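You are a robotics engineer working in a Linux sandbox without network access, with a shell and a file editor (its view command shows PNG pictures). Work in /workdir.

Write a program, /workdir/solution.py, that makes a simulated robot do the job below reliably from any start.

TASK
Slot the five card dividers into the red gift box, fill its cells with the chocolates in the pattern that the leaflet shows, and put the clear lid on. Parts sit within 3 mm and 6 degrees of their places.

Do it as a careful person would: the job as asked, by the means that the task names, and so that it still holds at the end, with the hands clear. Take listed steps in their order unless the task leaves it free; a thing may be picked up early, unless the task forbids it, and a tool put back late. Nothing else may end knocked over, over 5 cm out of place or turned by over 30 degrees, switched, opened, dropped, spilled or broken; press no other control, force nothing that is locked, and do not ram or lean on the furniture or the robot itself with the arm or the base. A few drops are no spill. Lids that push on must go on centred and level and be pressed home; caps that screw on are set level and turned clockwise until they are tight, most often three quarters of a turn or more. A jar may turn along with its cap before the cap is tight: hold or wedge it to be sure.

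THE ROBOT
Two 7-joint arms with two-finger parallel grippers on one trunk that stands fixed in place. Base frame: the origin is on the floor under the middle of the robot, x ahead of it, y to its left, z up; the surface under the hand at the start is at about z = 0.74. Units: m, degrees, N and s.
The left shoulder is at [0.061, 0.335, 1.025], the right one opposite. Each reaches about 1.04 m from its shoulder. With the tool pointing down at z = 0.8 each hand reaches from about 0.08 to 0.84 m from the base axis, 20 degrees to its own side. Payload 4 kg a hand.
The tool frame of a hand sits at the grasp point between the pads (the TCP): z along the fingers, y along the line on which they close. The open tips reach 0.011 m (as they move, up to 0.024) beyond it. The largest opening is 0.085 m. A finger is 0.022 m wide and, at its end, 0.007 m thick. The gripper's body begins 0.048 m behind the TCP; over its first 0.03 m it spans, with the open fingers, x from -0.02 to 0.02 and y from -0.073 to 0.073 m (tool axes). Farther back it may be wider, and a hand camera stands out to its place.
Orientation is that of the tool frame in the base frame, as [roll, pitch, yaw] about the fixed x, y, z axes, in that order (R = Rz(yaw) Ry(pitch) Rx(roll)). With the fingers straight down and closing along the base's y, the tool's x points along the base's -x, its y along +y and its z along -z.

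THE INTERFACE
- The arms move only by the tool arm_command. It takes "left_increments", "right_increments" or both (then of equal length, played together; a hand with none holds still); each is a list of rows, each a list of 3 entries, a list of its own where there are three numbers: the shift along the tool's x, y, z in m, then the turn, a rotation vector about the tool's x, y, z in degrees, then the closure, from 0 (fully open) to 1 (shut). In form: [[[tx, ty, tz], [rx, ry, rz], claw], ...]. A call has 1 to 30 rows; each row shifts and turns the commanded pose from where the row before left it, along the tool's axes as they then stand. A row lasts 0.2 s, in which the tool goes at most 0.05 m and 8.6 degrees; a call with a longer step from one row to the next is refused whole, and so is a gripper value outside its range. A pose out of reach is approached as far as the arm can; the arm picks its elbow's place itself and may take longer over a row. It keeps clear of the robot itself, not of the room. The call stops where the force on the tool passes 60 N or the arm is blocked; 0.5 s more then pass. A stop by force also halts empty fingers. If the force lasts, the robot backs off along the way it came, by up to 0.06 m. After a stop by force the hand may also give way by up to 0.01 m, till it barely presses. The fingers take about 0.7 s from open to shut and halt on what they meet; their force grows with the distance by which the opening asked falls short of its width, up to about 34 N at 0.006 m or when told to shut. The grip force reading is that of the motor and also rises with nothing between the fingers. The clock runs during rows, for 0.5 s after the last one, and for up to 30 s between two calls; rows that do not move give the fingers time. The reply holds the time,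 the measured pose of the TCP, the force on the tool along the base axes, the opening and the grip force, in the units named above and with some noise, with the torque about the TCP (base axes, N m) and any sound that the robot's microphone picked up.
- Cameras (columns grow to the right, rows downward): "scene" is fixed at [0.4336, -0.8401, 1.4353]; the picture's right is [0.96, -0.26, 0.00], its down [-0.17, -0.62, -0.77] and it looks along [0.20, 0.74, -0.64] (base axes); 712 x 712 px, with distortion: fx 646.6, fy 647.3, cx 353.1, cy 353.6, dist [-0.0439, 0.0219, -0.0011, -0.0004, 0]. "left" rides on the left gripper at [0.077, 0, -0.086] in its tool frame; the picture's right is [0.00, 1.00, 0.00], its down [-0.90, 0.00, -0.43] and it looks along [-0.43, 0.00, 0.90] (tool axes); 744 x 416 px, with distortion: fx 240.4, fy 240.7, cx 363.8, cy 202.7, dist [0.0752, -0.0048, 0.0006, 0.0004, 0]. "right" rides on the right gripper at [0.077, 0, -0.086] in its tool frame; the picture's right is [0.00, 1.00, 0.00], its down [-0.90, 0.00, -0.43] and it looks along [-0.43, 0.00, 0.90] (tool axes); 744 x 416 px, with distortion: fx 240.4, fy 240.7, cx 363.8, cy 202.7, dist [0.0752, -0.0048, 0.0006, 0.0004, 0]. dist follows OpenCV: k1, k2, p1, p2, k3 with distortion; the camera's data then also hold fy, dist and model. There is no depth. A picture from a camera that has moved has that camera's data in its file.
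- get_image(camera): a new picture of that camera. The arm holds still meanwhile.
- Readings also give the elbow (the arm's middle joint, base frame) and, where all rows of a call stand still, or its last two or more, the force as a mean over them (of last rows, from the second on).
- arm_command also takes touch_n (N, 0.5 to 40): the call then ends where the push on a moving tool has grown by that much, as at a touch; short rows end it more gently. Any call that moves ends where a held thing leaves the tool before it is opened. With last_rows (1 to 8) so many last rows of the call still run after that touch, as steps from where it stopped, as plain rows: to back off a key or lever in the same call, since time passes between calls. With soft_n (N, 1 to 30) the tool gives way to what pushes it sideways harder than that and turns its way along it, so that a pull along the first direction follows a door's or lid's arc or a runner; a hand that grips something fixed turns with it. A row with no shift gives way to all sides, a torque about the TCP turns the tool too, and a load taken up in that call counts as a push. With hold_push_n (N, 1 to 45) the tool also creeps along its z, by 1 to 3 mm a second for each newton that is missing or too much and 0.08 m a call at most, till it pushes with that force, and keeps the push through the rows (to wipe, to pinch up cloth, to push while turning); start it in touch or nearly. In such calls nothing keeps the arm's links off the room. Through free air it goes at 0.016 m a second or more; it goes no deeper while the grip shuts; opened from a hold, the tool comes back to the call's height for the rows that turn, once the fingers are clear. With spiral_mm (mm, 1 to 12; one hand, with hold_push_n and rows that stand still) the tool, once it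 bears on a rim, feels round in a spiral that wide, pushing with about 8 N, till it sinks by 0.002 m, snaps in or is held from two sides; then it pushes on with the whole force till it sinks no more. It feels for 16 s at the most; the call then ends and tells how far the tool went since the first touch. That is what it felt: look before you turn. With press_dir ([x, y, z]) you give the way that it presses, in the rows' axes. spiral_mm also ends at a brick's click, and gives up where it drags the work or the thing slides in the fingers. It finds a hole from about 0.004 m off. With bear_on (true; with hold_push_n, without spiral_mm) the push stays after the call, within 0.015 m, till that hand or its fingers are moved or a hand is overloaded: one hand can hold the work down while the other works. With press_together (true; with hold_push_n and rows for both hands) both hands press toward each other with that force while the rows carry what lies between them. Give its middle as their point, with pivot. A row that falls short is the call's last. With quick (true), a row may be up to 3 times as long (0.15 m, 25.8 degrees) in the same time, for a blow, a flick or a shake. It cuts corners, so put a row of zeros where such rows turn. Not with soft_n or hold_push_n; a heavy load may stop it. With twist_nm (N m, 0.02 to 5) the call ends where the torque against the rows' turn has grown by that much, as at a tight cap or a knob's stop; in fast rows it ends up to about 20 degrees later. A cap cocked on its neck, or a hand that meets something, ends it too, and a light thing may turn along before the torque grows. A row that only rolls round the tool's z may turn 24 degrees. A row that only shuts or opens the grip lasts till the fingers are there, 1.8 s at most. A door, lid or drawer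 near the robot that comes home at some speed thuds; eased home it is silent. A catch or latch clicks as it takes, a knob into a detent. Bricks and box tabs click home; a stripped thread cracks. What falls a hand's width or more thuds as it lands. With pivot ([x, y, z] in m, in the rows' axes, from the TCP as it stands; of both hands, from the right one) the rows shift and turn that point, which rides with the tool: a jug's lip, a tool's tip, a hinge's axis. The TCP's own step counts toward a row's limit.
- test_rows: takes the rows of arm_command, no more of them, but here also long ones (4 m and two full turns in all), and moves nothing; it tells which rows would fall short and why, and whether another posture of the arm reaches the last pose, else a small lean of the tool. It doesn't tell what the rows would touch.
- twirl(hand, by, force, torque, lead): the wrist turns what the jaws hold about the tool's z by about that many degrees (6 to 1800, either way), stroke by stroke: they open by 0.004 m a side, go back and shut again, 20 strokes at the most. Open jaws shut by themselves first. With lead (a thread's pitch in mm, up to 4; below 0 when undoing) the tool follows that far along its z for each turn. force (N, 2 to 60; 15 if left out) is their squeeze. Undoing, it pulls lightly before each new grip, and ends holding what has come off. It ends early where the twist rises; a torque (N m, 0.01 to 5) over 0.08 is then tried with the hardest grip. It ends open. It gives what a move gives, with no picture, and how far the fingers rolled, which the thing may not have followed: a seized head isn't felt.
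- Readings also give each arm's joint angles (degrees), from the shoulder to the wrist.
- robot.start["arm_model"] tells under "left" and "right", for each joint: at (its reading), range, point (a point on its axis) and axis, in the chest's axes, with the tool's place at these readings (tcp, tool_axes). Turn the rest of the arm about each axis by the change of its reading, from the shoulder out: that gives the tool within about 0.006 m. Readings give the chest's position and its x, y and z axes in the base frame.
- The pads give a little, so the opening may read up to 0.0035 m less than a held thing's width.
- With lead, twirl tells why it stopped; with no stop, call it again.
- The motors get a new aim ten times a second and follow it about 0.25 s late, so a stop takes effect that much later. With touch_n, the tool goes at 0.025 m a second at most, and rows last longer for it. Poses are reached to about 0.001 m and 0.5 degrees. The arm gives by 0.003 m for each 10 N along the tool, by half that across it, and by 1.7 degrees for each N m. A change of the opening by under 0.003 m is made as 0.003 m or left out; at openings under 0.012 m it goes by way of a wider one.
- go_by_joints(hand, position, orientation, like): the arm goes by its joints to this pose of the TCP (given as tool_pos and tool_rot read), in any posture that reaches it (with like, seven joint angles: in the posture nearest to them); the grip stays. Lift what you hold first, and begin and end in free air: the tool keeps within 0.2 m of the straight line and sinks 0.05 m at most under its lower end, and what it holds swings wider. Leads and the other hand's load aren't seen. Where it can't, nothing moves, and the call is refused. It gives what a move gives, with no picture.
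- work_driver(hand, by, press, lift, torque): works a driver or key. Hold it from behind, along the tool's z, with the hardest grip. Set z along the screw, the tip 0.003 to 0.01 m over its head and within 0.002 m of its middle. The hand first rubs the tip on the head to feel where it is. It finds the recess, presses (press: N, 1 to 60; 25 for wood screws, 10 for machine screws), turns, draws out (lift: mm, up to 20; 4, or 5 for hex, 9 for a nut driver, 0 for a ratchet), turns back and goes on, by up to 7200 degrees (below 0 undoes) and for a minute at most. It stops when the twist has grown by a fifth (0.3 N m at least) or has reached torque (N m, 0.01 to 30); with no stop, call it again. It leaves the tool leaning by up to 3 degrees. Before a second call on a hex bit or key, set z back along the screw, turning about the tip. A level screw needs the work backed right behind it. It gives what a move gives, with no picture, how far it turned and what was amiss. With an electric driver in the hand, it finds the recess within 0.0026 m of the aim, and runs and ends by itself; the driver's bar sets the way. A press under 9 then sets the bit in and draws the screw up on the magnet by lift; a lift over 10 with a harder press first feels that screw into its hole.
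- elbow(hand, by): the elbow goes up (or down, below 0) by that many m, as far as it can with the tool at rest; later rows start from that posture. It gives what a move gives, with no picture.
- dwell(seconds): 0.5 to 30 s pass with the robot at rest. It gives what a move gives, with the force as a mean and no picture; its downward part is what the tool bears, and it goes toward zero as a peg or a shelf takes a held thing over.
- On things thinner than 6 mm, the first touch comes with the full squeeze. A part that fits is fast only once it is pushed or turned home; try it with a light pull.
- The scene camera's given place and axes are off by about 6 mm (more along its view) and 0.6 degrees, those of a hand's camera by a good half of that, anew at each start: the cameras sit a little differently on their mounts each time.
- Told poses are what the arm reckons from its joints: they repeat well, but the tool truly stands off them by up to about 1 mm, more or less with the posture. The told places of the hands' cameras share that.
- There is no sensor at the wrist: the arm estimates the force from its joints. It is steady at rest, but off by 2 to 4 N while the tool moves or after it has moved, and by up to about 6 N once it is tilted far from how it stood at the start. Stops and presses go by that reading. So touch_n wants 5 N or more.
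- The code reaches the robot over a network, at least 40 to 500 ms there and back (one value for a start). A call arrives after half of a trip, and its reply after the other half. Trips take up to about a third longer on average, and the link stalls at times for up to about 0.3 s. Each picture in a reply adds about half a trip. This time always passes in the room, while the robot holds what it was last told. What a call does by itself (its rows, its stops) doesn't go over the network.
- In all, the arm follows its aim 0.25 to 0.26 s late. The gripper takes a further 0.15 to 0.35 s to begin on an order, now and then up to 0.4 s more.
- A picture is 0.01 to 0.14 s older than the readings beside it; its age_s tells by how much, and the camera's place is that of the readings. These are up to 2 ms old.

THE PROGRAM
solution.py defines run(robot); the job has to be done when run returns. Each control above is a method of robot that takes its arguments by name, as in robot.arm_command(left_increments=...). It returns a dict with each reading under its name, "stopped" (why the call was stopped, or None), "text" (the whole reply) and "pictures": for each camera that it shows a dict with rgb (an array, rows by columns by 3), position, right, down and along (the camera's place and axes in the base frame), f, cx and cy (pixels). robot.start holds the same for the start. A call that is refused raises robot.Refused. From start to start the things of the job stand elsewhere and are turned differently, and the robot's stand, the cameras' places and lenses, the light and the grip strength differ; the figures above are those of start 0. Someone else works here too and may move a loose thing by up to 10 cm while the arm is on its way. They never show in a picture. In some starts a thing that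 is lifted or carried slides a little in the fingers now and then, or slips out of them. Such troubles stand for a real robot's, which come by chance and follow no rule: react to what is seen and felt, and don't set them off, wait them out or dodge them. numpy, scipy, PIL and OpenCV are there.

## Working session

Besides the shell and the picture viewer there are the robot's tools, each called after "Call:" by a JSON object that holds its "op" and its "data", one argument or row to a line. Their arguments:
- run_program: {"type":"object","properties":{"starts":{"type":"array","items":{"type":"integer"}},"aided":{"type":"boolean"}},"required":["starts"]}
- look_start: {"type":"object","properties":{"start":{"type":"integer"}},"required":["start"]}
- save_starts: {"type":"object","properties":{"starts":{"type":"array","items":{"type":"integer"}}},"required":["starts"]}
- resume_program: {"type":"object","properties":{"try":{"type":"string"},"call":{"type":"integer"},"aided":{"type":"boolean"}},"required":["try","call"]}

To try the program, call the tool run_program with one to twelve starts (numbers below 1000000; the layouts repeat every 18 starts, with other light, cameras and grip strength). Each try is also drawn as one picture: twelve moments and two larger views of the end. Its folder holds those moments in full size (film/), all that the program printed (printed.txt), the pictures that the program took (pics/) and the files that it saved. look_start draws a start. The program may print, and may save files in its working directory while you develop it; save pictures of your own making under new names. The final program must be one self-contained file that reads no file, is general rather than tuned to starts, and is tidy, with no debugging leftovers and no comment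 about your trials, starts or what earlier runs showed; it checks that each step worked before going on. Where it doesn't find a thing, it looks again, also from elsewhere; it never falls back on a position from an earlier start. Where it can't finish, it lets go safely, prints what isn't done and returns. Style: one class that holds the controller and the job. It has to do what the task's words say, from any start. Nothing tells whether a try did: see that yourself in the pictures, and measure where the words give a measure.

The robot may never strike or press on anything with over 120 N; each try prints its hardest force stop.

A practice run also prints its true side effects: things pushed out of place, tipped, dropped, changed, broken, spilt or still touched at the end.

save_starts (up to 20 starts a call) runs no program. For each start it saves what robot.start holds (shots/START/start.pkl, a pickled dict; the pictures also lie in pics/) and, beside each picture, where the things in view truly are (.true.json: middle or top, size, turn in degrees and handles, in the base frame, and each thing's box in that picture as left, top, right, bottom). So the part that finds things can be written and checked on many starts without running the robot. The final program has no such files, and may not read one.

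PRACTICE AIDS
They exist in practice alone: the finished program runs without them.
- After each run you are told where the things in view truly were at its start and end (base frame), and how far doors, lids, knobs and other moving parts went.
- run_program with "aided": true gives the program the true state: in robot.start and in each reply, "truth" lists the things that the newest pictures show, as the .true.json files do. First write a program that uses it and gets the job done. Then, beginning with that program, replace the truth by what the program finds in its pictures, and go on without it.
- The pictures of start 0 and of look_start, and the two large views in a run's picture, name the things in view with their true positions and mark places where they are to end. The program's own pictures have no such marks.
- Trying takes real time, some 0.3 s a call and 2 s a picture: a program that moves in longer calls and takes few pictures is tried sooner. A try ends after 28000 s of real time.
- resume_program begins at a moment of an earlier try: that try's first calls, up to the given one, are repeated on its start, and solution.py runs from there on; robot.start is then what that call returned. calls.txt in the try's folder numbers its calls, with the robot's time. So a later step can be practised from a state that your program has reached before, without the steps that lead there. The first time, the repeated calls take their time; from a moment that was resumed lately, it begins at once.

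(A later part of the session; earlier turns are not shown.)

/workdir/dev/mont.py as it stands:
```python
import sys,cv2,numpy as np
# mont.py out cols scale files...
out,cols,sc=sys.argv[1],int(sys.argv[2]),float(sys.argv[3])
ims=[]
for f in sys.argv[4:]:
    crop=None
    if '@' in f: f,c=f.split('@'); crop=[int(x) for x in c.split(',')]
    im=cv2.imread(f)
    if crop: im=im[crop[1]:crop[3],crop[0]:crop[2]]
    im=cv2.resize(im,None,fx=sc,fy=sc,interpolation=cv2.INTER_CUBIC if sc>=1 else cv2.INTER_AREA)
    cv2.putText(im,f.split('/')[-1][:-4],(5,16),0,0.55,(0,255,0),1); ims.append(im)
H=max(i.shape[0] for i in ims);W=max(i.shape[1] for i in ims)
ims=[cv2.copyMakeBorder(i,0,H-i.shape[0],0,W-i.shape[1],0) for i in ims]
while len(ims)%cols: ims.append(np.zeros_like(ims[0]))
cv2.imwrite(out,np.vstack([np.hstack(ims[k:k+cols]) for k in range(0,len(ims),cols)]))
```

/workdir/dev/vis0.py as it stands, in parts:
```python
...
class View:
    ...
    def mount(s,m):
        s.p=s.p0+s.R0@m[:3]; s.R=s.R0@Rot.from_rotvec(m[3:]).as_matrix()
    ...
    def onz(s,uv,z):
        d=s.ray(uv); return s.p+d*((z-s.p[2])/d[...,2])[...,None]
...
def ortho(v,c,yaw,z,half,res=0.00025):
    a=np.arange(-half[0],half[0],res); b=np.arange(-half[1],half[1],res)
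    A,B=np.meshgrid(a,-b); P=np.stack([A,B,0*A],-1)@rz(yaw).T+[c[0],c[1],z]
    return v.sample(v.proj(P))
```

Call:
{"op": "run_program", "data": {
  "starts": [0]
}}

```text
start 0: the program ran to its end; ended at 40 s after 38 calls; force stops 0; side effects: none; picture: runs/005_start0/film.png
truly, at the start (base frame, m): red gift box middle [0.578, 0.036, 0.751], turned 180.0 degrees; long card divider middle [0.621, 0.327, 0.756], turned -98.0 degrees; long card divider middle [0.558, 0.335, 0.756], turned -98.0 degrees; short card divider middle [0.494, 0.344, 0.756], turned -98.0 degrees; short card divider middle [0.526, 0.34, 0.756], turned -98.0 degrees; short card divider middle [0.589, 0.331, 0.756], turned -98.0 degrees; dark chocolate middle [0.464, -0.36, 0.752], turned 159.0 degrees; dark chocolate middle [0.599, -0.319, 0.764], turned 15.0 degrees; dark chocolate middle [0.741, -0.057, 0.752], turned 70.0 degrees; dark chocolate middle [0.636, -0.22, 0.764], turned 30.0 degrees; raspberry chocolate middle [0.659, -0.368, 0.751], turned -161.0 degrees; raspberry chocolate middle [0.739, -0.319, 0.751], turned -47.0 degrees; raspberry chocolate middle [0.602, -0.398, 0.751], turned 58.0 degrees; raspberry chocolate middle [0.521, -0.313, 0.763], turned -77.0 degrees; white truffle middle [0.759, -0.172, 0.752], turned -136.0 degrees; white truffle middle [0.537, -0.409, 0.752], turned -176.0 degrees
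truly, at the end (base frame, m): red gift box middle [0.578, 0.036, 0.751], turned 180.0 degrees; long card divider middle [0.621, 0.327, 0.756], turned -98.0 degrees; long card divider middle [0.558, 0.335, 0.756], turned -98.0 degrees; short card divider middle [0.494, 0.344, 0.756], turned -98.0 degrees; short card divider middle [0.526, 0.34, 0.756], turned -98.0 degrees; short card divider middle [0.589, 0.331, 0.756], turned -98.0 degrees; dark chocolate middle [0.464, -0.36, 0.752], turned 159.0 degrees; dark chocolate middle [0.599, -0.319, 0.764], turned 15.0 degrees; dark chocolate middle [0.741, -0.057, 0.752], turned 70.0 degrees; dark chocolate middle [0.636, -0.22, 0.764], turned 30.0 degrees; raspberry chocolate middle [0.659, -0.368, 0.751], turned -161.0 degrees; raspberry chocolate middle [0.739, -0.319, 0.751], turned -47.0 degrees; raspberry chocolate middle [0.602, -0.398, 0.751], turned 58.0 degrees; raspberry chocolate middle [0.521, -0.313, 0.763], turned -77.0 degrees; white truffle middle [0.759, -0.172, 0.752], turned -136.0 degrees; white truffle middle [0.537, -0.409, 0.752], turned -176.0 degrees
0.   0.   0.2] [-0.4, -1.2, -3.0] 15.1 None
A5 [0.5  0.2  0.85] n 5 err [ 0.3 -0.8 -0.1] [0.1 0.  0.2] [-0.5, -1.9, -1.1] 16.7 None
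B5 [0.5  0.2  0.86] n 5 err [ 0.1 -0.2 -0.4] [-0.   0.   0.2] [-0.4, -0.4, -2.3] 18.2 None
x [0.5  0.2  0.85] n 1 err [ 0.2 -0.2  0. ] [0.1 0.  0.2] [-0.1, 0.8, 0.5] 19.0 None
x [0.5004 0.2    0.85  ] n 1 err [-0.2 -0.2  0. ] [0.1 0.  0.2] [-0.3, 0.9, 0.4] 19.8 None
x [0.5008 0.2    0.85  ] n 1 err [ 0.4 -0.6  0. ] [-0.   0.   0.2] [-1.4, 1.1, -0.5] 20.5 None
x [0.5012 0.2    0.85  ] n 1 err [-0.1 -0.5 -0.1] [0.1 0.  0.2] [-1.2, 1.0, -0.4] 21.3 None
x [0.5016 0.2    0.85  ] n 1 err [-0.5 -0.5  0. ] [0.1 0.  0.2] [-1.4, 1.2, -0.3] 22.1 None
x [0.502 0.2   0.85 ] n 1 err [ 0.3  0.1 -0.3] [-0.   0.   0.2] [-1.5, 0.1, -1.5] 22.8 None
x [0.5024 0.2    0.85  ] n 1 err [-0.2  0.  -0.2] [0.1 0.  0.2] [-1.5, 0.2, -1.5] 23.6 None
x [0.5028 0.2    0.85  ] n 1 err [ 0.6 -0.2  0. ] [0.1 0.  0.2] [-1.5, -0.1, -1.7] 24.4 None
z [0.5  0.2  0.85] n 1 err [ 0.3 -0.5 -0.4] [0.1 0.  0.2] [0.3, 0.0, -1.1] 25.1 None
z [0.5   0.2   0.848] n 1 err [ 0.4 -0.3 -0.5] [0.1 0.  0.2] [0.7, 0.3, -1.3] 25.9 None
z [0.5   0.2   0.846] n 1 err [ 0.2 -0.4 -0.5] [0.1 0.  0.2] [-0.2, 0.5, -0.8] 26.6 None
z [0.5   0.2   0.844] n 1 err [ 0.3 -0.5 -0.6] [0.1 0.  0.2] [-1.7, 0.8, -0.2] 27.4 None
z [0.5   0.2   0.842] n 1 err [ 0.5 -0.4  0.3] [0.1 0.  0.2] [-1.2, 0.1, -0.6] 28.2 None
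z [0.5  0.2  0.84] n 1 err [ 0.1 -0.4  0.3] [0.1 0.  0.2] [-0.2, -0.1, -0.2] 28.9 None
z [0.5   0.2   0.838] n 1 err [ 0.3 -0.4  0.1] [0.1 0.  0.2] [0.0, -0.4, -0.3] 29.7 None
z [0.5   0.2   0.836] n 1 err [ 0.2 -0.4 -0.1] [0.1 0.  0.2] [-0.9, -1.1, -0.9] 30.6 None
yaw [0.5  0.2  0.85] n 1 err [ 0.2  0.4 -0.1] [-0.   0.   0.2] [-1.9, 0.2, -1.9] 31.5 None
yaw [0.5  0.2  0.85] n 1 err [0.2 0.4 0. ] [-0.  0.  0.] [-1.8, 0.1, -1.8] 32.3 None
yaw [0.5  0.2  0.85] n 1 err [ 0.2  0.4 -0.1] [ 0.1  0.  -0.2] [-1.7, 0.1, -1.8] 33.0 None
yaw [0.5  0.2  0.85] n 1 err [ 0.2  0.3 -0.1] [0.1 0.  0.1] [-1.9, 0.4, -1.4] 33.8 None
yaw [0.5  0.2  0.85] n 1 err [ 0.2  0.4 -0.1] [-0.   0.  -0.1] [-1.8, 0.5, -1.6] 34.6 None
xy [0.5  0.2  0.85] n 4 err [-0.1 -0.2 -0.6] [ 0.04 -0.14 -0.1 ] [-1.2, -0.4, -0.8] 36.3 None
xy [0.51   0.2033 0.85  ] n 1 err [-0.2  0.3 -0.3] [ 0.04 -0.14 -0.  ] [-0.3, -1.3, -1.3] 37.5 None
xy [0.52   0.2066 0.85  ] n 1 err [ 0.4 -0.2 -0.2] [ 0.04 -0.14 -0.1 ] [0.5, -1.8, -1.2] 38.6 None
xy [0.53   0.2099 0.85  ] n 1 err [ 0.2  0.  -0.3] [ 0.04 -0.14 -0.  ] [-0.4, -1.1, -1.4] 39.8 None
```

```bash
cd /workdir; cat > dev/rack0.py <<'EOF'
import sys; sys.path.insert(0,'dev')
from vis0 import *
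S=pickle.load(open('runs/002_start0/shots.pkl','rb'))
m=np.load('v/mount0_left.npy')[:6]
ims=[]
for k in [5,7,8]:
    v=View(S[k]); v.mount(m)
    o=ortho(v,(0.558,0.335),np.radians(-98),0.764,(0.1,0.09),0.0003).astype(np.uint8).copy()
    ims.append(o)
    o2=ortho(v,(0.558,0.335),np.radians(-98),0.764,(0.1,0.09),0.0002)
    Y=o2[...,0]+o2[...,1]-2*o2[...,2]
    for j in range(-2,3):
        r0=int(450-j*160); band=Y[r0-20:r0+20]; r=np.argmax(band[:,250:750].mean(1)); pr=band[r-1:r+2].mean(0); th=(np.median(pr[250:750])+np.median(pr[:40]))/2
        idx=np.where(pr>th)[0]; print(k,j,'lat %.1f'%((450-(r0-20+r))*0.2),'ends %.1f %.1f'%(idx[0]*.2-100,idx[-1]*.2-100))
cv2.imwrite('v/a.png',np.hstack(ims)[...,::-1])
v=View(S[10]); v.mount(m)
ims=[ortho(v,(0.80,0.165),0,z,(0.11,0.11),0.0004).astype(np.uint8) for z in (0.77,)]
cv2.imwrite('v/b.png',np.hstack(ims)[...,::-1])
EOF
python3 dev/rack0.py
```

```text
5 -2 lat -64.6 ends -58.4 59.8
5 -1 lat -32.6 ends -58.2 60.0
5 0 lat -0.6 ends -78.8 80.8
5 1 lat 31.4 ends -58.0 60.2
5 2 lat 63.4 ends -79.2 80.4
7 -2 lat -67.8 ends -100.0 99.8
7 -1 lat -32.8 ends -58.6 60.2
7 0 lat -0.8 ends -79.2 80.6
7 1 lat 31.6 ends -58.8 60.2
7 2 lat 63.6 ends -79.4 80.8
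8 -2 lat -64.2 ends -59.0 59.8
8 -1 lat -32.0 ends -59.4 59.8
8 0 lat 0.2 ends -80.2 79.6
8 1 lat 32.4 ends -59.8 59.8
8 2 lat 64.4 ends -80.4 79.2
```

View /workdir/v/a.png

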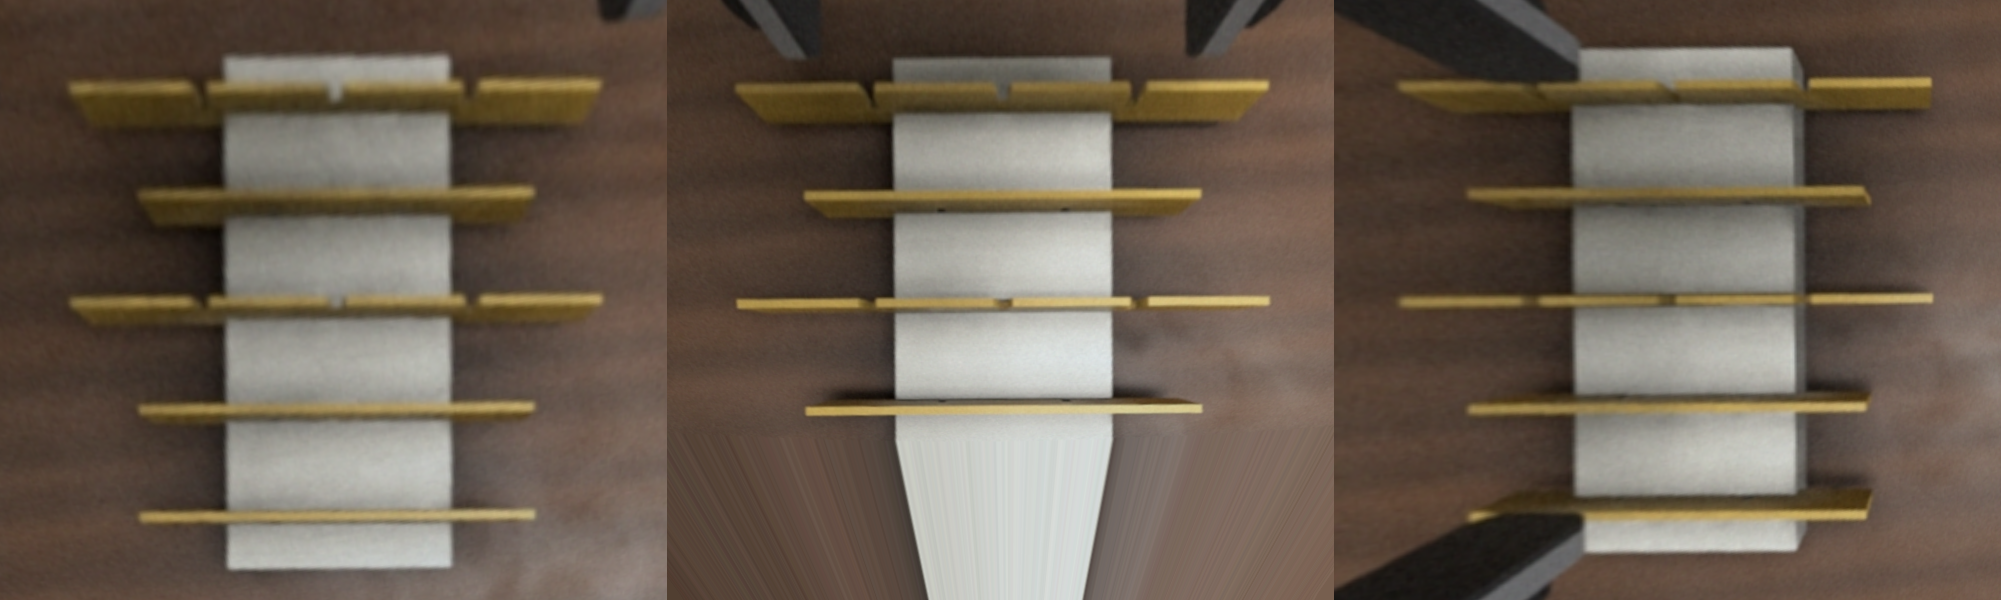

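```bash
cd /workdir; cat > dev/base.py <<'EOF'
import numpy as np, cv2, pickle, time
from scipy.spatial.transform import Rotation as Rot

def rpy(r): return Rot.from_euler('xyz', r, degrees=True).as_matrix()
def down(yaw, tilt=0.0):
    return Rot.from_euler('z', yaw, degrees=True).as_matrix() @ Rot.from_euler('y', -tilt, degrees=True).as_matrix() @ np.diag([-1., 1, -1])

class Bot:
    def __init__(s, robot):
        s.r = robot; s.last = robot.start
        s.claw = {h: float(np.clip(1 - s.last[h + '_opening'] / 0.0853, 0, 1)) for h in ('left', 'right')}
        s.aim = {h: s.pose(h) for h in s.claw}
        s.shots = []
    def pose(s, h):
        return np.array(s.last[h + '_tool_pos']), rpy(s.last[h + '_tool_rot'])
    def cmd(s, h, rows, **kw):
        s.last = s.r.arm_command(**{h + '_increments': rows}, **kw)
        s.claw[h] = rows[-1][2]
        return s.last
    def move(s, h, p, R=None, step=0.04, opening=None, quiet=True, **kw):
        p = np.array(p, float); p0, R0 = s.aim[h]
        if R is None: R = R0
        if opening is not None: s.claw[h] = 1 - opening / 0.0853
        rv = Rot.from_matrix(R0.T @ R).as_rotvec(degrees=True)
        n = int(max(1, np.ceil(np.linalg.norm(p - p0) / step), np.ceil(np.linalg.norm(rv) / 8)))
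        rows = [[((R0 @ Rot.from_rotvec(rv * i / n, degrees=True).as_matrix()).T @ (p - p0) / n).tolist(), (rv / n).tolist(), s.claw[h]] for i in range(n)]
        while rows:
            s.cmd(h, rows[:30], **kw); rows = rows[30:]
            if s.last['stopped']: print('  stopped', s.last['stopped'][:90]); break
        q, Q = s.pose(h); s.aim[h] = p, R
        if s.last['stopped'] and np.linalg.norm(rv) < 1e-3:
            d = (p - p0) / np.linalg.norm(p - p0); s.aim[h] = p0 + d * (d @ (q - p0)), R
        elif np.linalg.norm(q - p) > 0.004: s.aim[h] = q, Q; quiet = False
        extra = [l for l in s.last['text'].split('\n') if not l.startswith(('t:', 'left', 'right', 'chest', 'stopped'))]
        if extra: print('  extra', extra)
        if not quiet or kw: print(h, 'at', q, 'err', np.round((q - p) * 1e3, 1), np.round(Rot.from_matrix(Q @ R.T).as_rotvec(degrees=True), 1), 'F', s.last[h + '_ft_force'], s.last[h+'_torque'], 't', s.last['t'], 'open', s.last[h+'_opening'], s.last[h+'_grasp_force'])
        return s.last
    def grip(s, h, opening):
        s.cmd(h, [[[0, 0, 0], [0, 0, 0], 1 - opening / 0.0853]])
        print(h, 'grip', opening, s.last[h + '_opening'], s.last[h + '_grasp_force'], s.last[h + '_ft_force'], 't', s.last['t'])
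    def shot(s, cam, tag=''):
        r = s.r.get_image(camera=cam)
        d = dict(r['pictures'][cam]); d['tag'] = tag; d['cam'] = cam; d['truth'] = r.get('truth')
        d['last'] = {k: v for k, v in s.last.items() if k not in ('pictures', 'truth')}
        print('shot', len(s.shots), cam, tag)
        s.shots.append(d)
        return d
    def save(s):
        pickle.dump(s.shots, open('shots.pkl', 'wb'))
def show(d, name):
    for t in d['truth']:
        if name in t['name']: print('   ', t['name'], t['centre'], t['yaw'], t['tilt'], t['foot_top_z'])
EOF
cat > dev/e4.py <<'EOF'
def run(robot):
    b = Bot(robot)
    L = 'left'; Rr = 'right'
    B=np.array([0.5778,0.0358])
    b.move(Rr, [0.578, -0.10, 0.86], down(-60)); b.move(Rr, [0.578,-0.13,0.9], down(0))
    b.move(Rr, [0.56, -0.12, 0.84], down(60,25), quiet=False)
    n=np.array([np.cos(np.radians(-8)),np.sin(np.radians(-8))]); C=np.array([0.5578,0.3346])
    for j,(k,off,yaw) in enumerate([(0,(0,0.02),180),(2,(0,-0.02),180),(1,(0,0),90),(-1,(0.04,0),90),(-2,(-0.04,0),90)]):
        c=C+n*0.032*k
        b.move(L,[*c,0.83],down(82),opening=0.014)
        b.move(L,[*c,0.7815],step=0.02,quiet=False)
        b.grip(L,0)
        b.move(L,[*c,0.83],step=0.015,quiet=False)
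        t=B+off
        b.move(L,[*t,0.83],down(yaw))
        b.move(L,[*t,0.800],quiet=False)
        if j in (0,2): b.shot(L,'held'); show(b.shot(Rr,'side'),'divider')
        b.move(L,[*t,0.774],step=0.004,touch_n=6)
        b.move(L,[*t,b.aim[L][0][2]-0.003],step=0.001,quiet=False)
        b.grip(L,0.012)
        b.move(L,[*t,0.84],quiet=False)
        d=b.shot(L,'after'); show(d,'divider') if j in (1,4) else 0
    b.move(L,[0.4,0.45,1.0],down(90))
    b.move(Rr,[0.56,-0.2,0.9],down(-30))
    # side views of the chocolates
    for name,c,z,cell in [('dark',(0.464,-0.36),0.74,(-0.06,0.04)),('pink',(0.521,-0.313),0.752,(-0.02,0.04)),('white',(0.537,-0.409),0.74,(0.02,0.04)),('gold',(0.46,-0.165),0.74,(0.06,0.04))]:
        b.move(Rr,[*c,z+0.08],down(-60),opening=0.045)
        b.shot(Rr,name+' above')
        b.move(Rr,[*c,z+0.0237+0.009],step=0.02)
        b.grip(Rr,0.022)
        b.move(Rr,[*c,z+0.08],quiet=False)
        b.shot(Rr,name+' held')
        t=B+cell
        b.move(Rr,[*t,0.83],down(-90),quiet=False)
        b.move(Rr,[*t,0.795])
        b.move(Rr,[*t,0.775],step=0.004,touch_n=5)
        b.grip(Rr,0.033)
        b.move(Rr,[*t,0.83])
        d=b.shot(Rr,name+' placed'); print('target',t); show(d,{'pink':'rasp'}.get(name,name))
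    b.save()
EOF
cat dev/base.py dev/e4.py > solution.py
```

```text
(no output)
```

Call:
{"op": "run_program", "data": {
  "starts": [0],
  "aided": true
}}

```text
start 0: the program ran to its end; ended at 158 s after 112 calls; force stops 0; side effects: none; picture: runs/006_start0/film.png
truly, at the start (base frame, m): red gift box middle [0.578, 0.036, 0.751], turned 180.0 degrees; long card divider middle [0.621, 0.327, 0.756], turned -98.0 degrees; long card divider middle [0.558, 0.335, 0.756], turned -98.0 degrees; short card divider middle [0.494, 0.344, 0.756], turned -98.0 degrees; short card divider middle [0.526, 0.34, 0.756], turned -98.0 degrees; short card divider middle [0.589, 0.331, 0.756], turned -98.0 degrees; dark chocolate middle [0.464, -0.36, 0.752], turned 159.0 degrees; dark chocolate middle [0.599, -0.319, 0.764], turned 15.0 degrees; dark chocolate middle [0.741, -0.057, 0.752], turned 70.0 degrees; dark chocolate middle [0.636, -0.22, 0.764], turned 30.0 degrees; raspberry chocolate middle [0.659, -0.368, 0.751], turned -161.0 degrees; raspberry chocolate middle [0.739, -0.319, 0.751], turned -47.0 degrees; raspberry chocolate middle [0.602, -0.398, 0.751], turned 58.0 degrees; raspberry chocolate middle [0.521, -0.313, 0.763], turned -77.0 degrees; white truffle middle [0.759, -0.172, 0.752], turned -136.0 degrees; white truffle middle [0.537, -0.409, 0.752], turned -176.0 degrees
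truly, at the end (base frame, m): red gift box middle [0.574, 0.037, 0.751], turned -179.0 degrees; long card divider middle [0.575, 0.017, 0.752], turned 1.0 degrees; long card divider middle [0.574, 0.057, 0.752], turned 1.0 degrees; short card divider middle [0.534, 0.036, 0.752], turned -90.0 degrees; short card divider middle [0.615, 0.037, 0.752], turned -89.0 degrees; short card divider middle [0.574, 0.037, 0.752], turned -89.0 degrees; dark chocolate middle [0.516, 0.075, 0.756], turned 132.0 degrees; dark chocolate middle [0.599, -0.319, 0.764], turned 15.0 degrees; dark chocolate middle [0.741, -0.057, 0.752], turned 70.0 degrees; dark chocolate middle [0.636, -0.22, 0.764], turned 30.0 degrees; raspberry chocolate middle [0.659, -0.368, 0.751], turned -161.0 degrees; raspberry chocolate middle [0.739, -0.319, 0.751], turned -47.0 degrees; raspberry chocolate middle [0.602, -0.398, 0.751], turned 58.0 degrees; raspberry chocolate middle [0.558, 0.076, 0.755], turned -103.0 degrees; white truffle middle [0.759, -0.172, 0.752], turned -136.0 degrees; white truffle middle [0.598, 0.076, 0.756], turned 156.0 degrees
k above
right grip 0.022 0.0265 18.4 [0.2, 0.9, 0.3] t 115.2
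right at [ 0.5212 -0.3128  0.8325] err [0.2 0.2 0.5] [-0.1  0.   0.1] F [1.0, 1.6, -0.4] [-0.15, 0.08, -0.11] t 116.3 open 0.0265 18.7
shot 13 right pink held
right at [0.558  0.0762 0.8284] err [ 0.2  0.4 -1.6] [-0.2 -0.   0.1] F [2.3, 0.0, 0.8] [0.15, 0.14, -0.11] t 118.9 open 0.0265 18.4
  stopped stopped in row 6 (right hand): the force on the tool changed by as much as was asked; the 
right at [0.5585 0.0762 0.7843] err [0.7 0.4 9.3] [-0.   0.   0.3] F [2.3, 0.8, 3.2] [-0.19, 0.4, -0.05] t 122.1 open 0.0265 18.5
right grip 0.033 0.0333 0.1 [2.1, 0.4, 2.4] t 124.4
shot 14 right pink placed
target [0.5578 0.0758]
    raspberry chocolate [0.659, -0.368, 0.751] -161.0 0 [0.74, 0.762]
    raspberry chocolate [0.739, -0.319, 0.751] -47.0 0 [0.74, 0.762]
    raspberry chocolate [0.602, -0.398, 0.751] 58.0 0 [0.74, 0.762]
    raspberry chocolate [0.558, 0.076, 0.755] -103.0 0 [0.744, 0.765]
shot 15 right white above
right grip 0.022 0.0255 13.7 [1.5, 1.0, 1.4] t 131.8
right at [ 0.537  -0.4086  0.8187] err [ 0.   0.4 -1.3] [-0.  -0.1  0.3] F [1.5, 0.1, 1.7] [0.0, 0.2, 0.04] t 132.8 open 0.0255 14.1
shot 16 right white held
right at [0.5974 0.076  0.8287] err [-0.4  0.2 -1.3] [-0.1 -0.2  0.1] F [1.2, 0.7, -0.1] [0.0, 0.1, 0.09] t 136.5 open 0.0255 14.2
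  stopped stopped in row 5 (right hand): the force on the tool changed by as much as was asked; the 
right at [0.5986 0.0762 0.7843] err [0.8 0.4 9.3] [-0.1 -0.2  0.1] F [1.5, 0.3, 2.8] [-0.08, 0.12, 0.03] t 139.5 open 0.0255 14.1
right grip 0.033 0.0323 0.1 [1.3, 0.2, 1.3] t 141.5
shot 17 right white placed
target [0.5978 0.0758]
    white truffle [0.759, -0.172, 0.752] -136.0 0 [0.74, 0.764]
    white truffle [0.598, 0.076, 0.756] 156.0 0 [0.744, 0.768]
shot 18 right gold above
right grip 0.022 0.0252 12.3 [1.1, 1.2, 2.1] t 149.1
right at [ 0.4604 -0.1645  0.8197] err [ 0.4  0.5 -0.3] [-0.1  0.1  0.2] F [0.3, 0.7, 0.0] [-0.04, 0.01, -0.16] t 150.2 open 0.0252 12.3
shot 19 right gold held
right at [0.6377 0.0767 0.8294] err [-0.1  0.9 -0.6] [-0.2 -0.2  0.3] F [0.4, 0.5, 1.1] [-0.02, -0.04, -0.17] t 152.8 open 0.0252 11.9
  stopped stopped in row 5 (right hand): the force on the tool changed by as much as was asked; the 
right at [0.6388 0.0768 0.7861] err [ 1.   1.  11.1] [-0.1 -0.4  0.2] F [1.3, -0.1, 2.0] [0.12, -0.05, 0.05] t 155.3 open 0.0252 12.1
right grip 0.033 0.0333 0.0 [0.9, 0.2, 2.3] t 156.8
shot 20 right gold placed
target [0.6378 0.0758]
```

```bash
cd /workdir; head -95 runs/006_start0/printed.txt | grep -v "^shot\|card divider" | cut -c1-190; python3 - <<'EOF'
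import pickle,cv2
S=pickle.load(open('runs/006_start0/shots.pkl','rb'))
for i,s in enumerate(S): cv2.imwrite(f'v/s{i}.png',s['rgb'][...,::-1])
EOF
python3 dev/mont.py v/a.jpg 2 1.2 v/s0.png v/s1.png v/s2.png v/s4.png v/s5.png v/s8.png v/s16.png v/s20.png
```

```text
right at [ 0.5603 -0.1195  0.8412] err [0.3 0.5 1.2] [-0.  -0.1  0.3] F [1.5, -0.4, 0.4] [-0.05, 0.11, 0.21] t 6.9 open 0.0853 0.1
left at [0.558  0.3349 0.7816] err [0.2 0.3 0.1] [-0.1 -0.2 -0.1] F [0.2, -1.2, 0.5] [0.09, -0.24, 0.13] t 11.0 open 0.0143 0.1
left grip 0 0.0024 28.5 [0.4, -1.0, 0.4] t 12.3
left at [0.5575 0.3347 0.8305] err [-0.3  0.1  0.5] [-0.1  0.2 -0.1] F [0.6, 0.4, -2.2] [-0.2, 0.25, -0.07] t 13.7 open 0.0024 28.4
left at [0.5781 0.0562 0.8007] err [0.3 0.4 0.7] [-0.1  0.  -0.2] F [-2.8, 0.5, -1.0] [-0.36, -0.47, 0.04] t 17.6 open 0.0024 28.5
  stopped stopped in row 7 (left hand): the force on the tool changed by as much as was asked; the c
left at [0.5771 0.0556 0.7773] err [-0.7 -0.2  3.3] [-0.1  0.1 -0.2] F [-1.7, 2.2, 1.5] [-0.47, -0.4, 0.15] t 20.2 open 0.0024 28.3
left at [0.5775 0.0555 0.7772] err [-0.3 -0.3  2.9] [-0.1  0.1 -0.2] F [-2.4, 2.9, 5.0] [-0.49, -0.37, 0.02] t 21.7 open 0.0024 28.1
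left grip 0.012 0.0119 0.2 [-1.1, 2.1, 0.2] t 23.3
left at [0.5772 0.056  0.8403] err [-0.6  0.2  0.3] [-0.1  0.  -0.3] F [0.4, 0.1, -2.3] [-0.16, 0.02, 0.13] t 24.2 open 0.0119 0.0
left at [0.6207 0.3259 0.78  ] err [-0.5  0.2 -1.5] [0.2 0.1 0. ] F [-0.4, 0.1, 0.1] [-0.3, -0.11, -0.01] t 28.8 open 0.015 0.1
left grip 0 0.0024 28.3 [-0.4, 0.2, 0.3] t 30.1
left at [0.6209 0.3255 0.8287] err [-0.3 -0.2 -1.3] [0.2 0.1 0. ] F [-0.5, 1.2, -2.5] [-0.33, 0.0, -0.07] t 31.5 open 0.0024 28.2
left at [0.578  0.0149 0.8001] err [ 0.2 -0.9  0.1] [-0.1  0.  -0.2] F [-0.3, 1.2, 0.7] [-0.44, -0.06, -0.01] t 35.4 open 0.0024 27.9
  stopped stopped in row 7 (left hand): the force on the tool changed by as much as was asked; the c
left at [0.5773 0.0155 0.7763] err [-0.5 -0.3  2.3] [ 0.   0.2 -0.2] F [0.0, 0.2, 1.4] [-0.21, 0.05, -0.06] t 37.7 open 0.0024 28.3
left at [0.5774 0.0154 0.7761] err [-0.4 -0.4  2.8] [-0.1  0.2 -0.2] F [-1.0, 0.9, 4.7] [-0.21, 0.03, -0.07] t 39.1 open 0.0024 28.4
left grip 0.012 0.0119 0.0 [0.1, 0.5, 0.3] t 40.7
left at [0.5772 0.016  0.8401] err [-0.6  0.2  0.1] [ 0.   0.1 -0.2] F [-0.2, 0.5, -1.0] [-0.13, 0.06, 0.2] t 41.6 open 0.0119 0.0
left at [0.5895 0.3302 0.7806] err [ 0.   0.1 -0.9] [ 0.2 -0.1 -0. ] F [0.9, 0.6, 0.8] [-0.33, -0.05, 0.22] t 46.0 open 0.015 0.0
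left grip 0 0.0024 28.1 [0.5, 0.8, 0.9] t 47.2
left at [0.5887 0.3301 0.8292] err [-0.8 -0.  -0.8] [ 0.2 -0.   0.1] F [-0.8, 0.8, -0.6] [-0.25, -0.31, -0.06] t 48.6 open 0.0024 27.8
left at [0.5775 0.0363 0.7992] err [-0.3  0.5 -0.8] [-0.1 -0.   0.2] F [-0.1, -1.0, -1.5] [0.13, -0.11, 0.06] t 51.7 open 0.0024 28.9
  stopped stopped in row 7 (left hand): the force on the tool changed by as much as was asked; the c
left at [0.5776 0.0358 0.7766] err [-0.2  0.   2.6] [0.3 0.  0.3] F [0.5, -1.3, -0.9] [0.17, 0.36, 0.09] t 54.2 open 0.0024 28.1
left at [0.5777 0.0358 0.7765] err [-0.1  0.   2.9] [ 0.3 -0.1 -0.1] F [0.1, -0.6, 3.5] [0.35, 0.01, 0.12] t 55.7 open 0.0024 27.9
left grip 0.012 0.0119 0.0 [0.4, -1.0, -1.1] t 57.3
left at [0.5775 0.036  0.84  ] err [-0.3  0.2  0. ] [-0.1  0.  -0.1] F [0.5, -0.7, -2.4] [0.09, 0.14, -0.16] t 58.2 open 0.0119 0.0
left at [0.5266 0.3387 0.7803] err [ 0.5 -0.4 -1.2] [-0.1 -0.1  0. ] F [0.1, -0.7, -0.9] [0.05, -0.02, -0.01] t 63.2 open 0.015 0.1
left grip 0 0.0024 28.3 [-0.3, -0.9, -1.4] t 64.3
left at [0.527  0.3391 0.8294] err [ 0.9  0.  -0.6] [-0.1  0.1 -0. ] F [-0.3, -1.9, -1.9] [0.12, -0.1, 0.04] t 65.7 open 0.0024 28.0
left at [0.6174 0.0359 0.799 ] err [-0.4  0.1 -1. ] [-0.  -0.  -0.2] F [-1.6, 0.4, -1.2] [-0.21, -0.38, 0.01] t 68.8 open 0.0024 28.0
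  stopped stopped in row 7 (left hand): the force on the tool changed by as much as was asked; the c
left at [0.6181 0.0359 0.7762] err [0.3 0.1 2.2] [-0.  -0.  -0.2] F [1.5, -0.8, 0.8] [0.09, 0.25, -0.02] t 71.1 open 0.0024 27.8
left at [0.6182 0.0358 0.7762] err [0.4 0.  3. ] [-0.  -0.  -0.2] F [-0.1, 0.3, 5.3] [0.07, 0.28, -0.03] t 72.4 open 0.0024 27.5
left grip 0.012 0.0119 0.0 [1.5, -0.8, 0.4] t 74.0
left at [0.6172 0.0357 0.8406] err [-0.6 -0.1  0.6] [-0.1  0.  -0.2] F [-0.2, -0.8, -1.4] [0.21, -0.08, 0.2] t 75.0 open 0.0119 0.2
left at [0.4943 0.3436 0.7811] err [-0.1  0.1 -0.4] [ 0.   0.  -0.2] F [-1.4, 0.7, 0.0] [-0.16, -0.23, 0.01] t 78.8 open 0.015 0.1
left grip 0 0.0024 27.8 [-0.9, 1.0, 0.0] t 80.1
left at [0.4947 0.3433 0.8298] err [ 0.3 -0.2 -0.2] [ 0.   0.  -0.2] F [-0.7, 0.6, -0.9] [-0.14, -0.18, -0.03] t 81.5 open 0.0024 28.1
left at [0.5382 0.0357 0.7999] err [ 0.4 -0.1 -0.1] [-0.3  0.1 -0.1] F [-0.3, -0.4, -0.2] [-0.01, -0.07, -0.1] t 84.4 open 0.0024 28.4
  stopped stopped in row 7 (left hand): the force on the tool changed by as much as was asked; the c
left at [0.5377 0.0357 0.777 ] err [-0.1 -0.1  3. ] [-0.1  0.  -0.1] F [-0.3, -1.5, -0.4] [0.14, -0.1, 0.09] t 87.0 open 0.0024 28.0
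left at [0.5378 0.0357 0.777 ] err [ 0.  -0.1  3. ] [-0.1  0.  -0.1] F [-1.7, -0.5, 4.8] [0.14, -0.05, 0.1] t 88.3 open 0.0024 28.2
left grip 0.012 0.0119 0.1 [-0.1, -1.7, -1.1] t 89.9
left at [0.5374 0.0364 0.84  ] err [-0.4  0.6  0. ] [-0.2  0.  -0.1] F [-0.2, -0.1, -3.3] [-0.23, -0.24, 0.05] t 90.9 open 0.0119 0.0
right grip 0.022 0.0269 20.2 [0.4, 0.0, 1.0] t 101.4
right at [ 0.4643 -0.3596  0.8221] err [0.3 0.4 2.1] [ 0.1 -0.1 -0. ] F [0.6, 0.6, -0.6] [-0.11, -0.14, -0.08] t 102.4 open 0.0269 20.6
right at [0.5182 0.0765 0.8303] err [0.4 0.7 0.3] [-0.1 -0.1  0.1] F [0.4, 2.7, 0.6] [-0.45, -0.2, 0.12] t 105.3 open 0.0269 20.6
  stopped stopped in row 6 (right hand): the force on the tool changed by as much as was asked; the 
right at [0.5182 0.0757 0.7835] err [ 0.4 -0.1  8.5] [ 0.  -0.1  0.2] F [0.5, 1.5, 2.7] [-0.11, -0.13, -0.04] t 107.8 open 0.0269 20.8
right grip 0.033 0.0333 0.1 [2.1, 1.3, 2.0] t 108.9
target [0.5178 0.0758]
    dark chocolate [0.515, 0.075, 0.756] 132.0 0 [0.744, 0.768]
    dark chocolate [0.599, -0.319, 0.764] 15.0 0 [0.752, 0.776]
    dark chocolate [0.741, -0.057, 0.752] 70.0 0 [0.74, 0.764]
    dark chocolate [0.636, -0.22, 0.764] 30.0 0 [0.752, 0.776]
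right grip 0.022 0.0265 18.4 [0.2, 0.9, 0.3] t 115.2
right at [ 0.5212 -0.3128  0.8325] err [0.2 0.2 0.5] [-0.1  0.   0.1] F [1.0, 1.6, -0.4] [-0.15, 0.08, -0.11] t 116.3 open 0.0265 18.7
right at [0.558  0.0762 0.8284] err [ 0.2  0.4 -1.6] [-0.2 -0.   0.1] F [2.3, 0.0, 0.8] [0.15, 0.14, -0.11] t 118.9 open 0.0265 18.4
  stopped stopped in row 6 (right hand): the force on the tool changed by as much as was asked; the 
```

View /workdir/v/a.jpg

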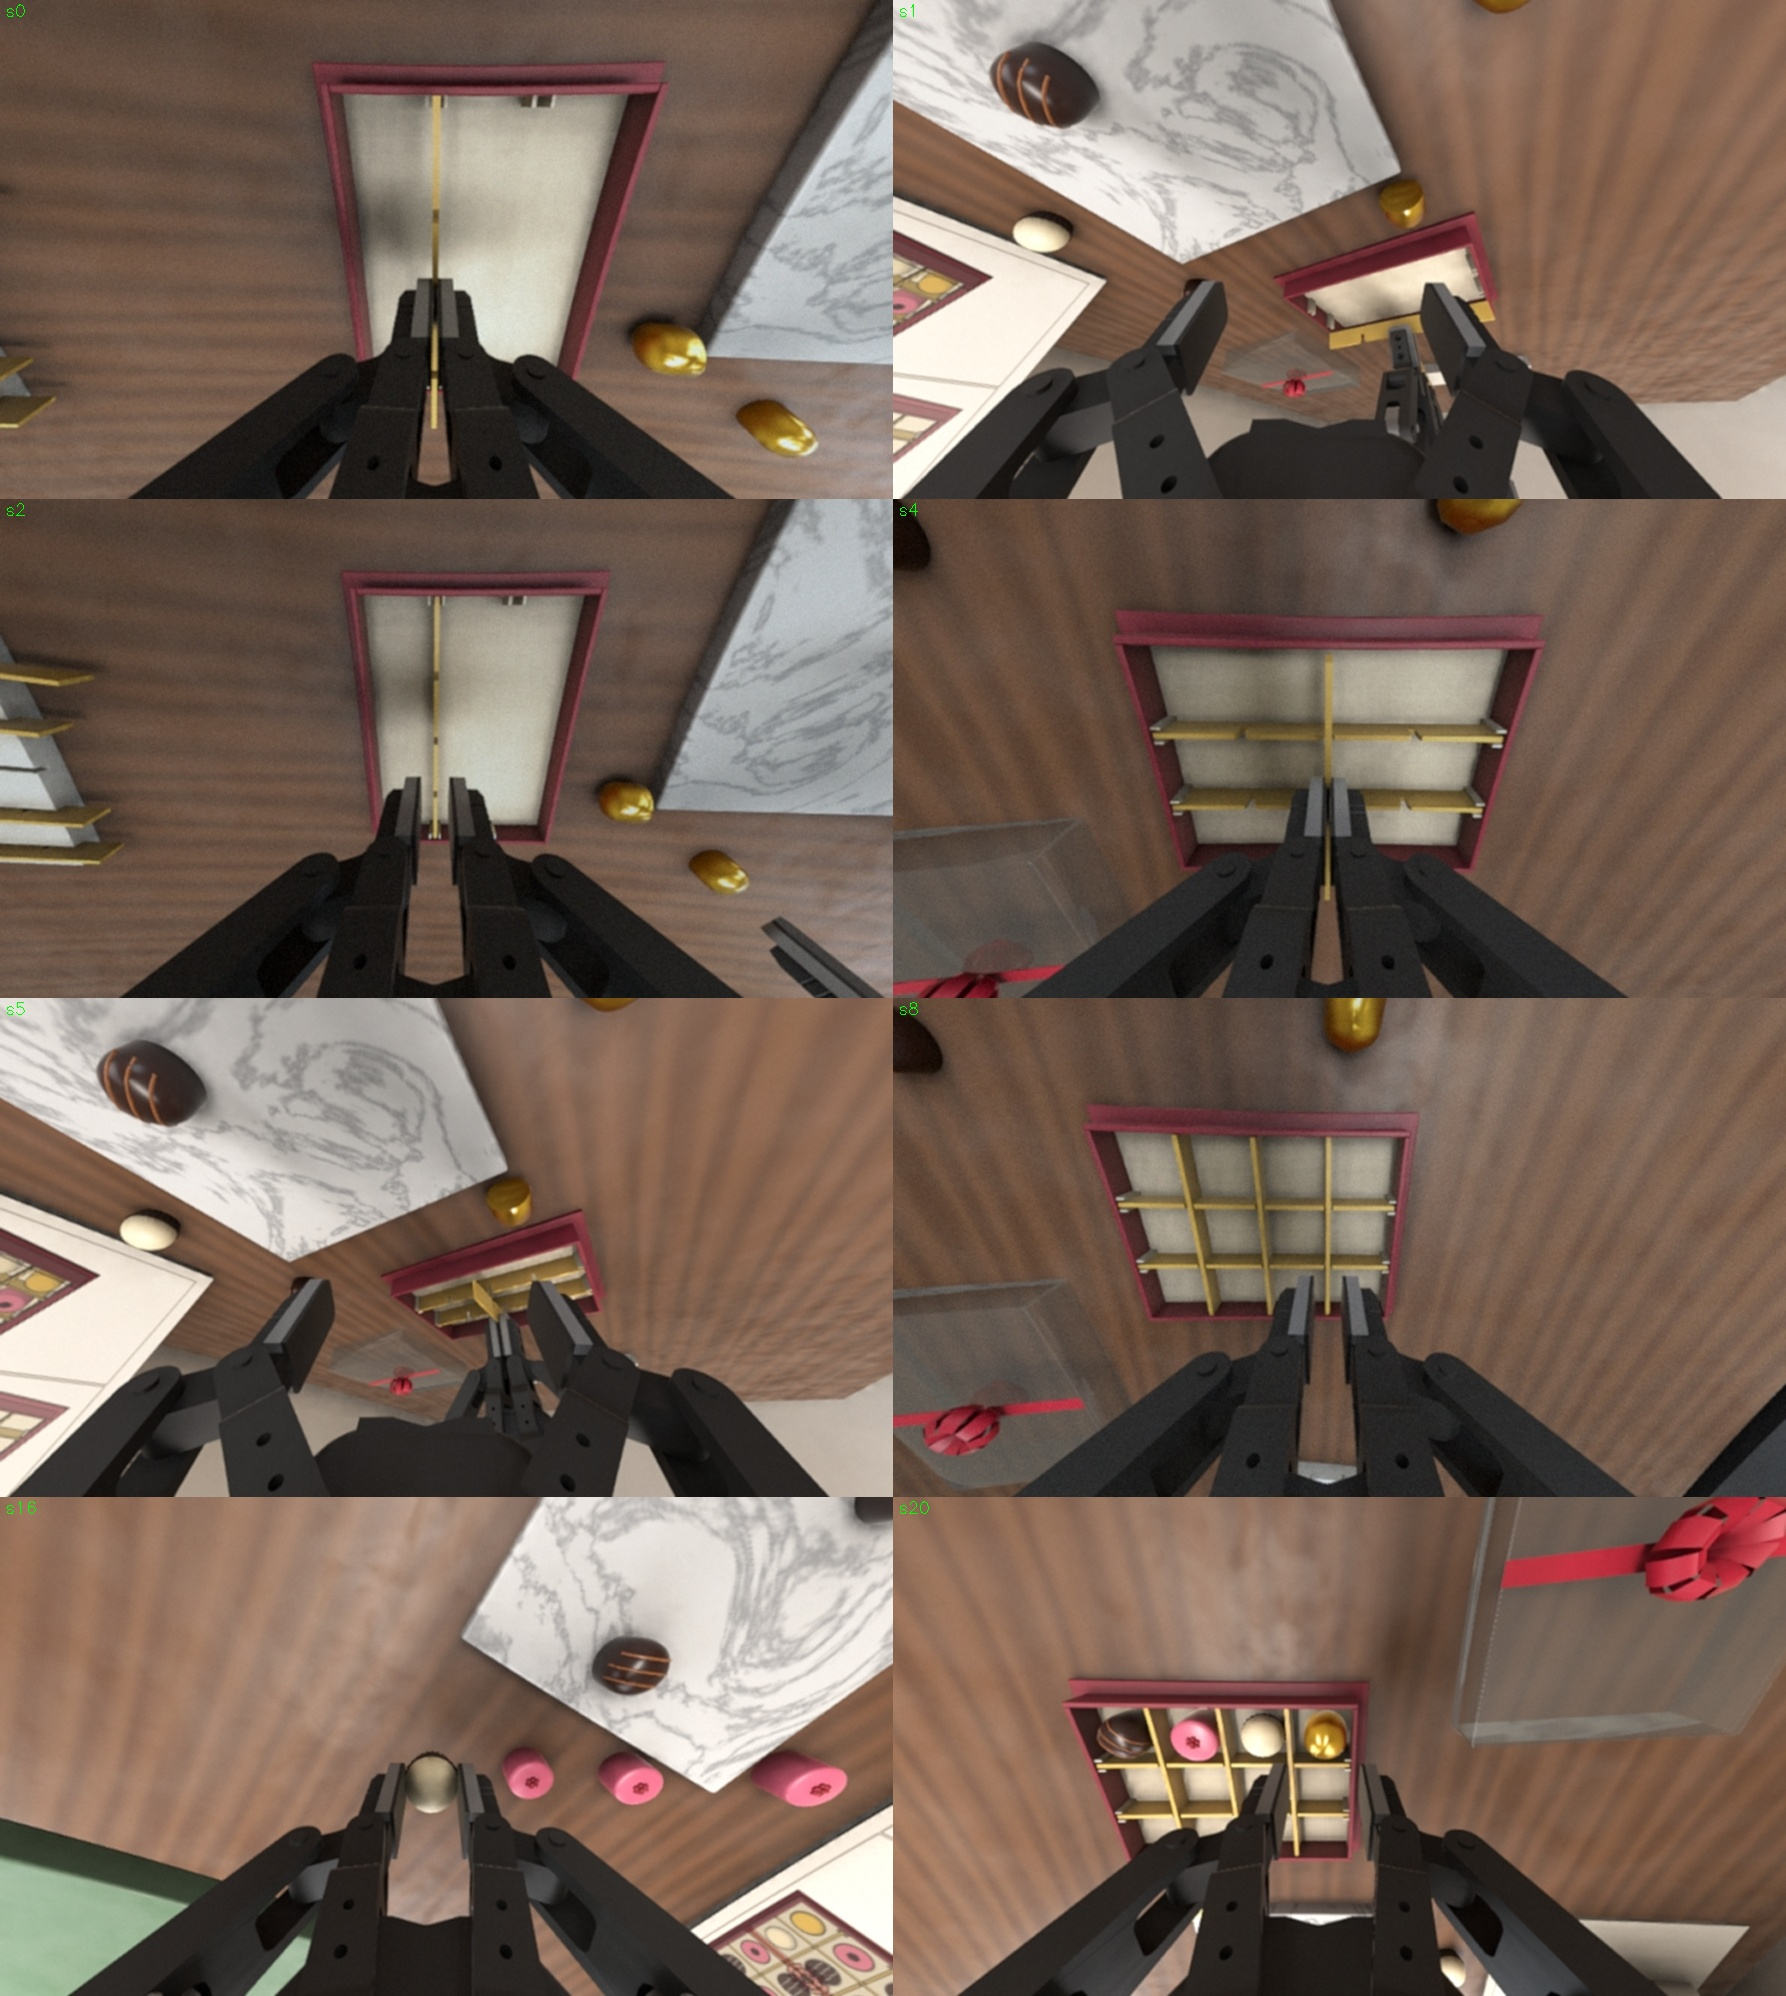

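```bash
cd /workdir; cat > dev/lid0.py <<'EOF'
import sys; sys.path.insert(0,'dev')
from vis0 import *
S=pickle.load(open('runs/002_start0/shots.pkl','rb')); S2=pickle.load(open('runs/006_start0/shots.pkl','rb'))
m=np.load('v/mount0_left.npy')[:6]; mr=np.load('v/mount0_right.npy')[:6]
vs=[]
for s in [S[9],S[10],S2[20]]:
    v=View(s); v.mount(m if s['cam']=='left' else mr); vs.append(v)
rows=[np.hstack([ortho(v,(0.82,0.165),0,z,(0.11,0.11),0.0004).astype(np.uint8) for v in vs]) for z in (0.771,)]
cv2.imwrite('v/b.png',np.vstack(rows)[...,::-1])
for i in range(18):
    d=pickle.load(open(f'shots/{i}/start.pkl','rb')); o=[]
    for c in ['scene','left']:
        v=View(d['pictures'][c]); I=cv2.GaussianBlur(v.img,(0,0),1)
        red=((I[...,0]>2.3*I[...,1])&(I[...,0]>70)).astype(np.uint8)
        dt=cv2.distanceTransform(red,cv2.DIST_L2,3); yy,xx=np.nonzero(dt>0); P=v.onz(np.c_[xx,yy],0.78)
        ok=(P[:,0]>0.66)&(P[:,1]>0.03)&(P[:,0]<1.1)
        if ok.any(): k=np.argmax(dt[yy,xx]*ok); o.append(np.round(P[k,:2],3)); o.append('r=%.3f'%np.hypot(P[k,0]-.061,P[k,1]-.335))
    print(i,*o)
EOF
python3 dev/lid0.py
```

```text
0 [0.787 0.186] r=0.741 [0.785 0.16 ] r=0.745
1 [0.872 0.101] r=0.845 [0.876 0.106] r=0.846
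2 [0.839 0.161] r=0.797 [0.842 0.16 ] r=0.801
3 [0.837 0.188] r=0.790 [0.837 0.19 ] r=0.789
4 [0.815 0.253] r=0.758 [0.789 0.235] r=0.735
5 [0.728 0.037] r=0.731 [0.724 0.031] r=0.730
6 [0.753 0.271] r=0.695
7 [0.841 0.168] r=0.798 [0.841 0.146] r=0.802
8 [0.773 0.041] r=0.770 [0.778 0.035] r=0.778
9 [0.893 0.144] r=0.854 [0.877 0.124] r=0.842
10 [0.834 0.139] r=0.798 [0.863 0.135] r=0.826
11 [0.876 0.156] r=0.834 [0.848 0.127] r=0.814
12 [0.836 0.262] r=0.779 [0.827 0.257] r=0.770
13 [0.675 0.098] r=0.658 [0.764 0.115] r=0.736
14 [0.735 0.076] r=0.722 [0.72  0.076] r=0.708
15 [0.8   0.242] r=0.745 [0.816 0.25 ] r=0.760
16 [0.8  0.26] r=0.742 [0.783 0.256] r=0.726
17 [0.742 0.192] r=0.696 [0.752 0.182] r=0.708
```

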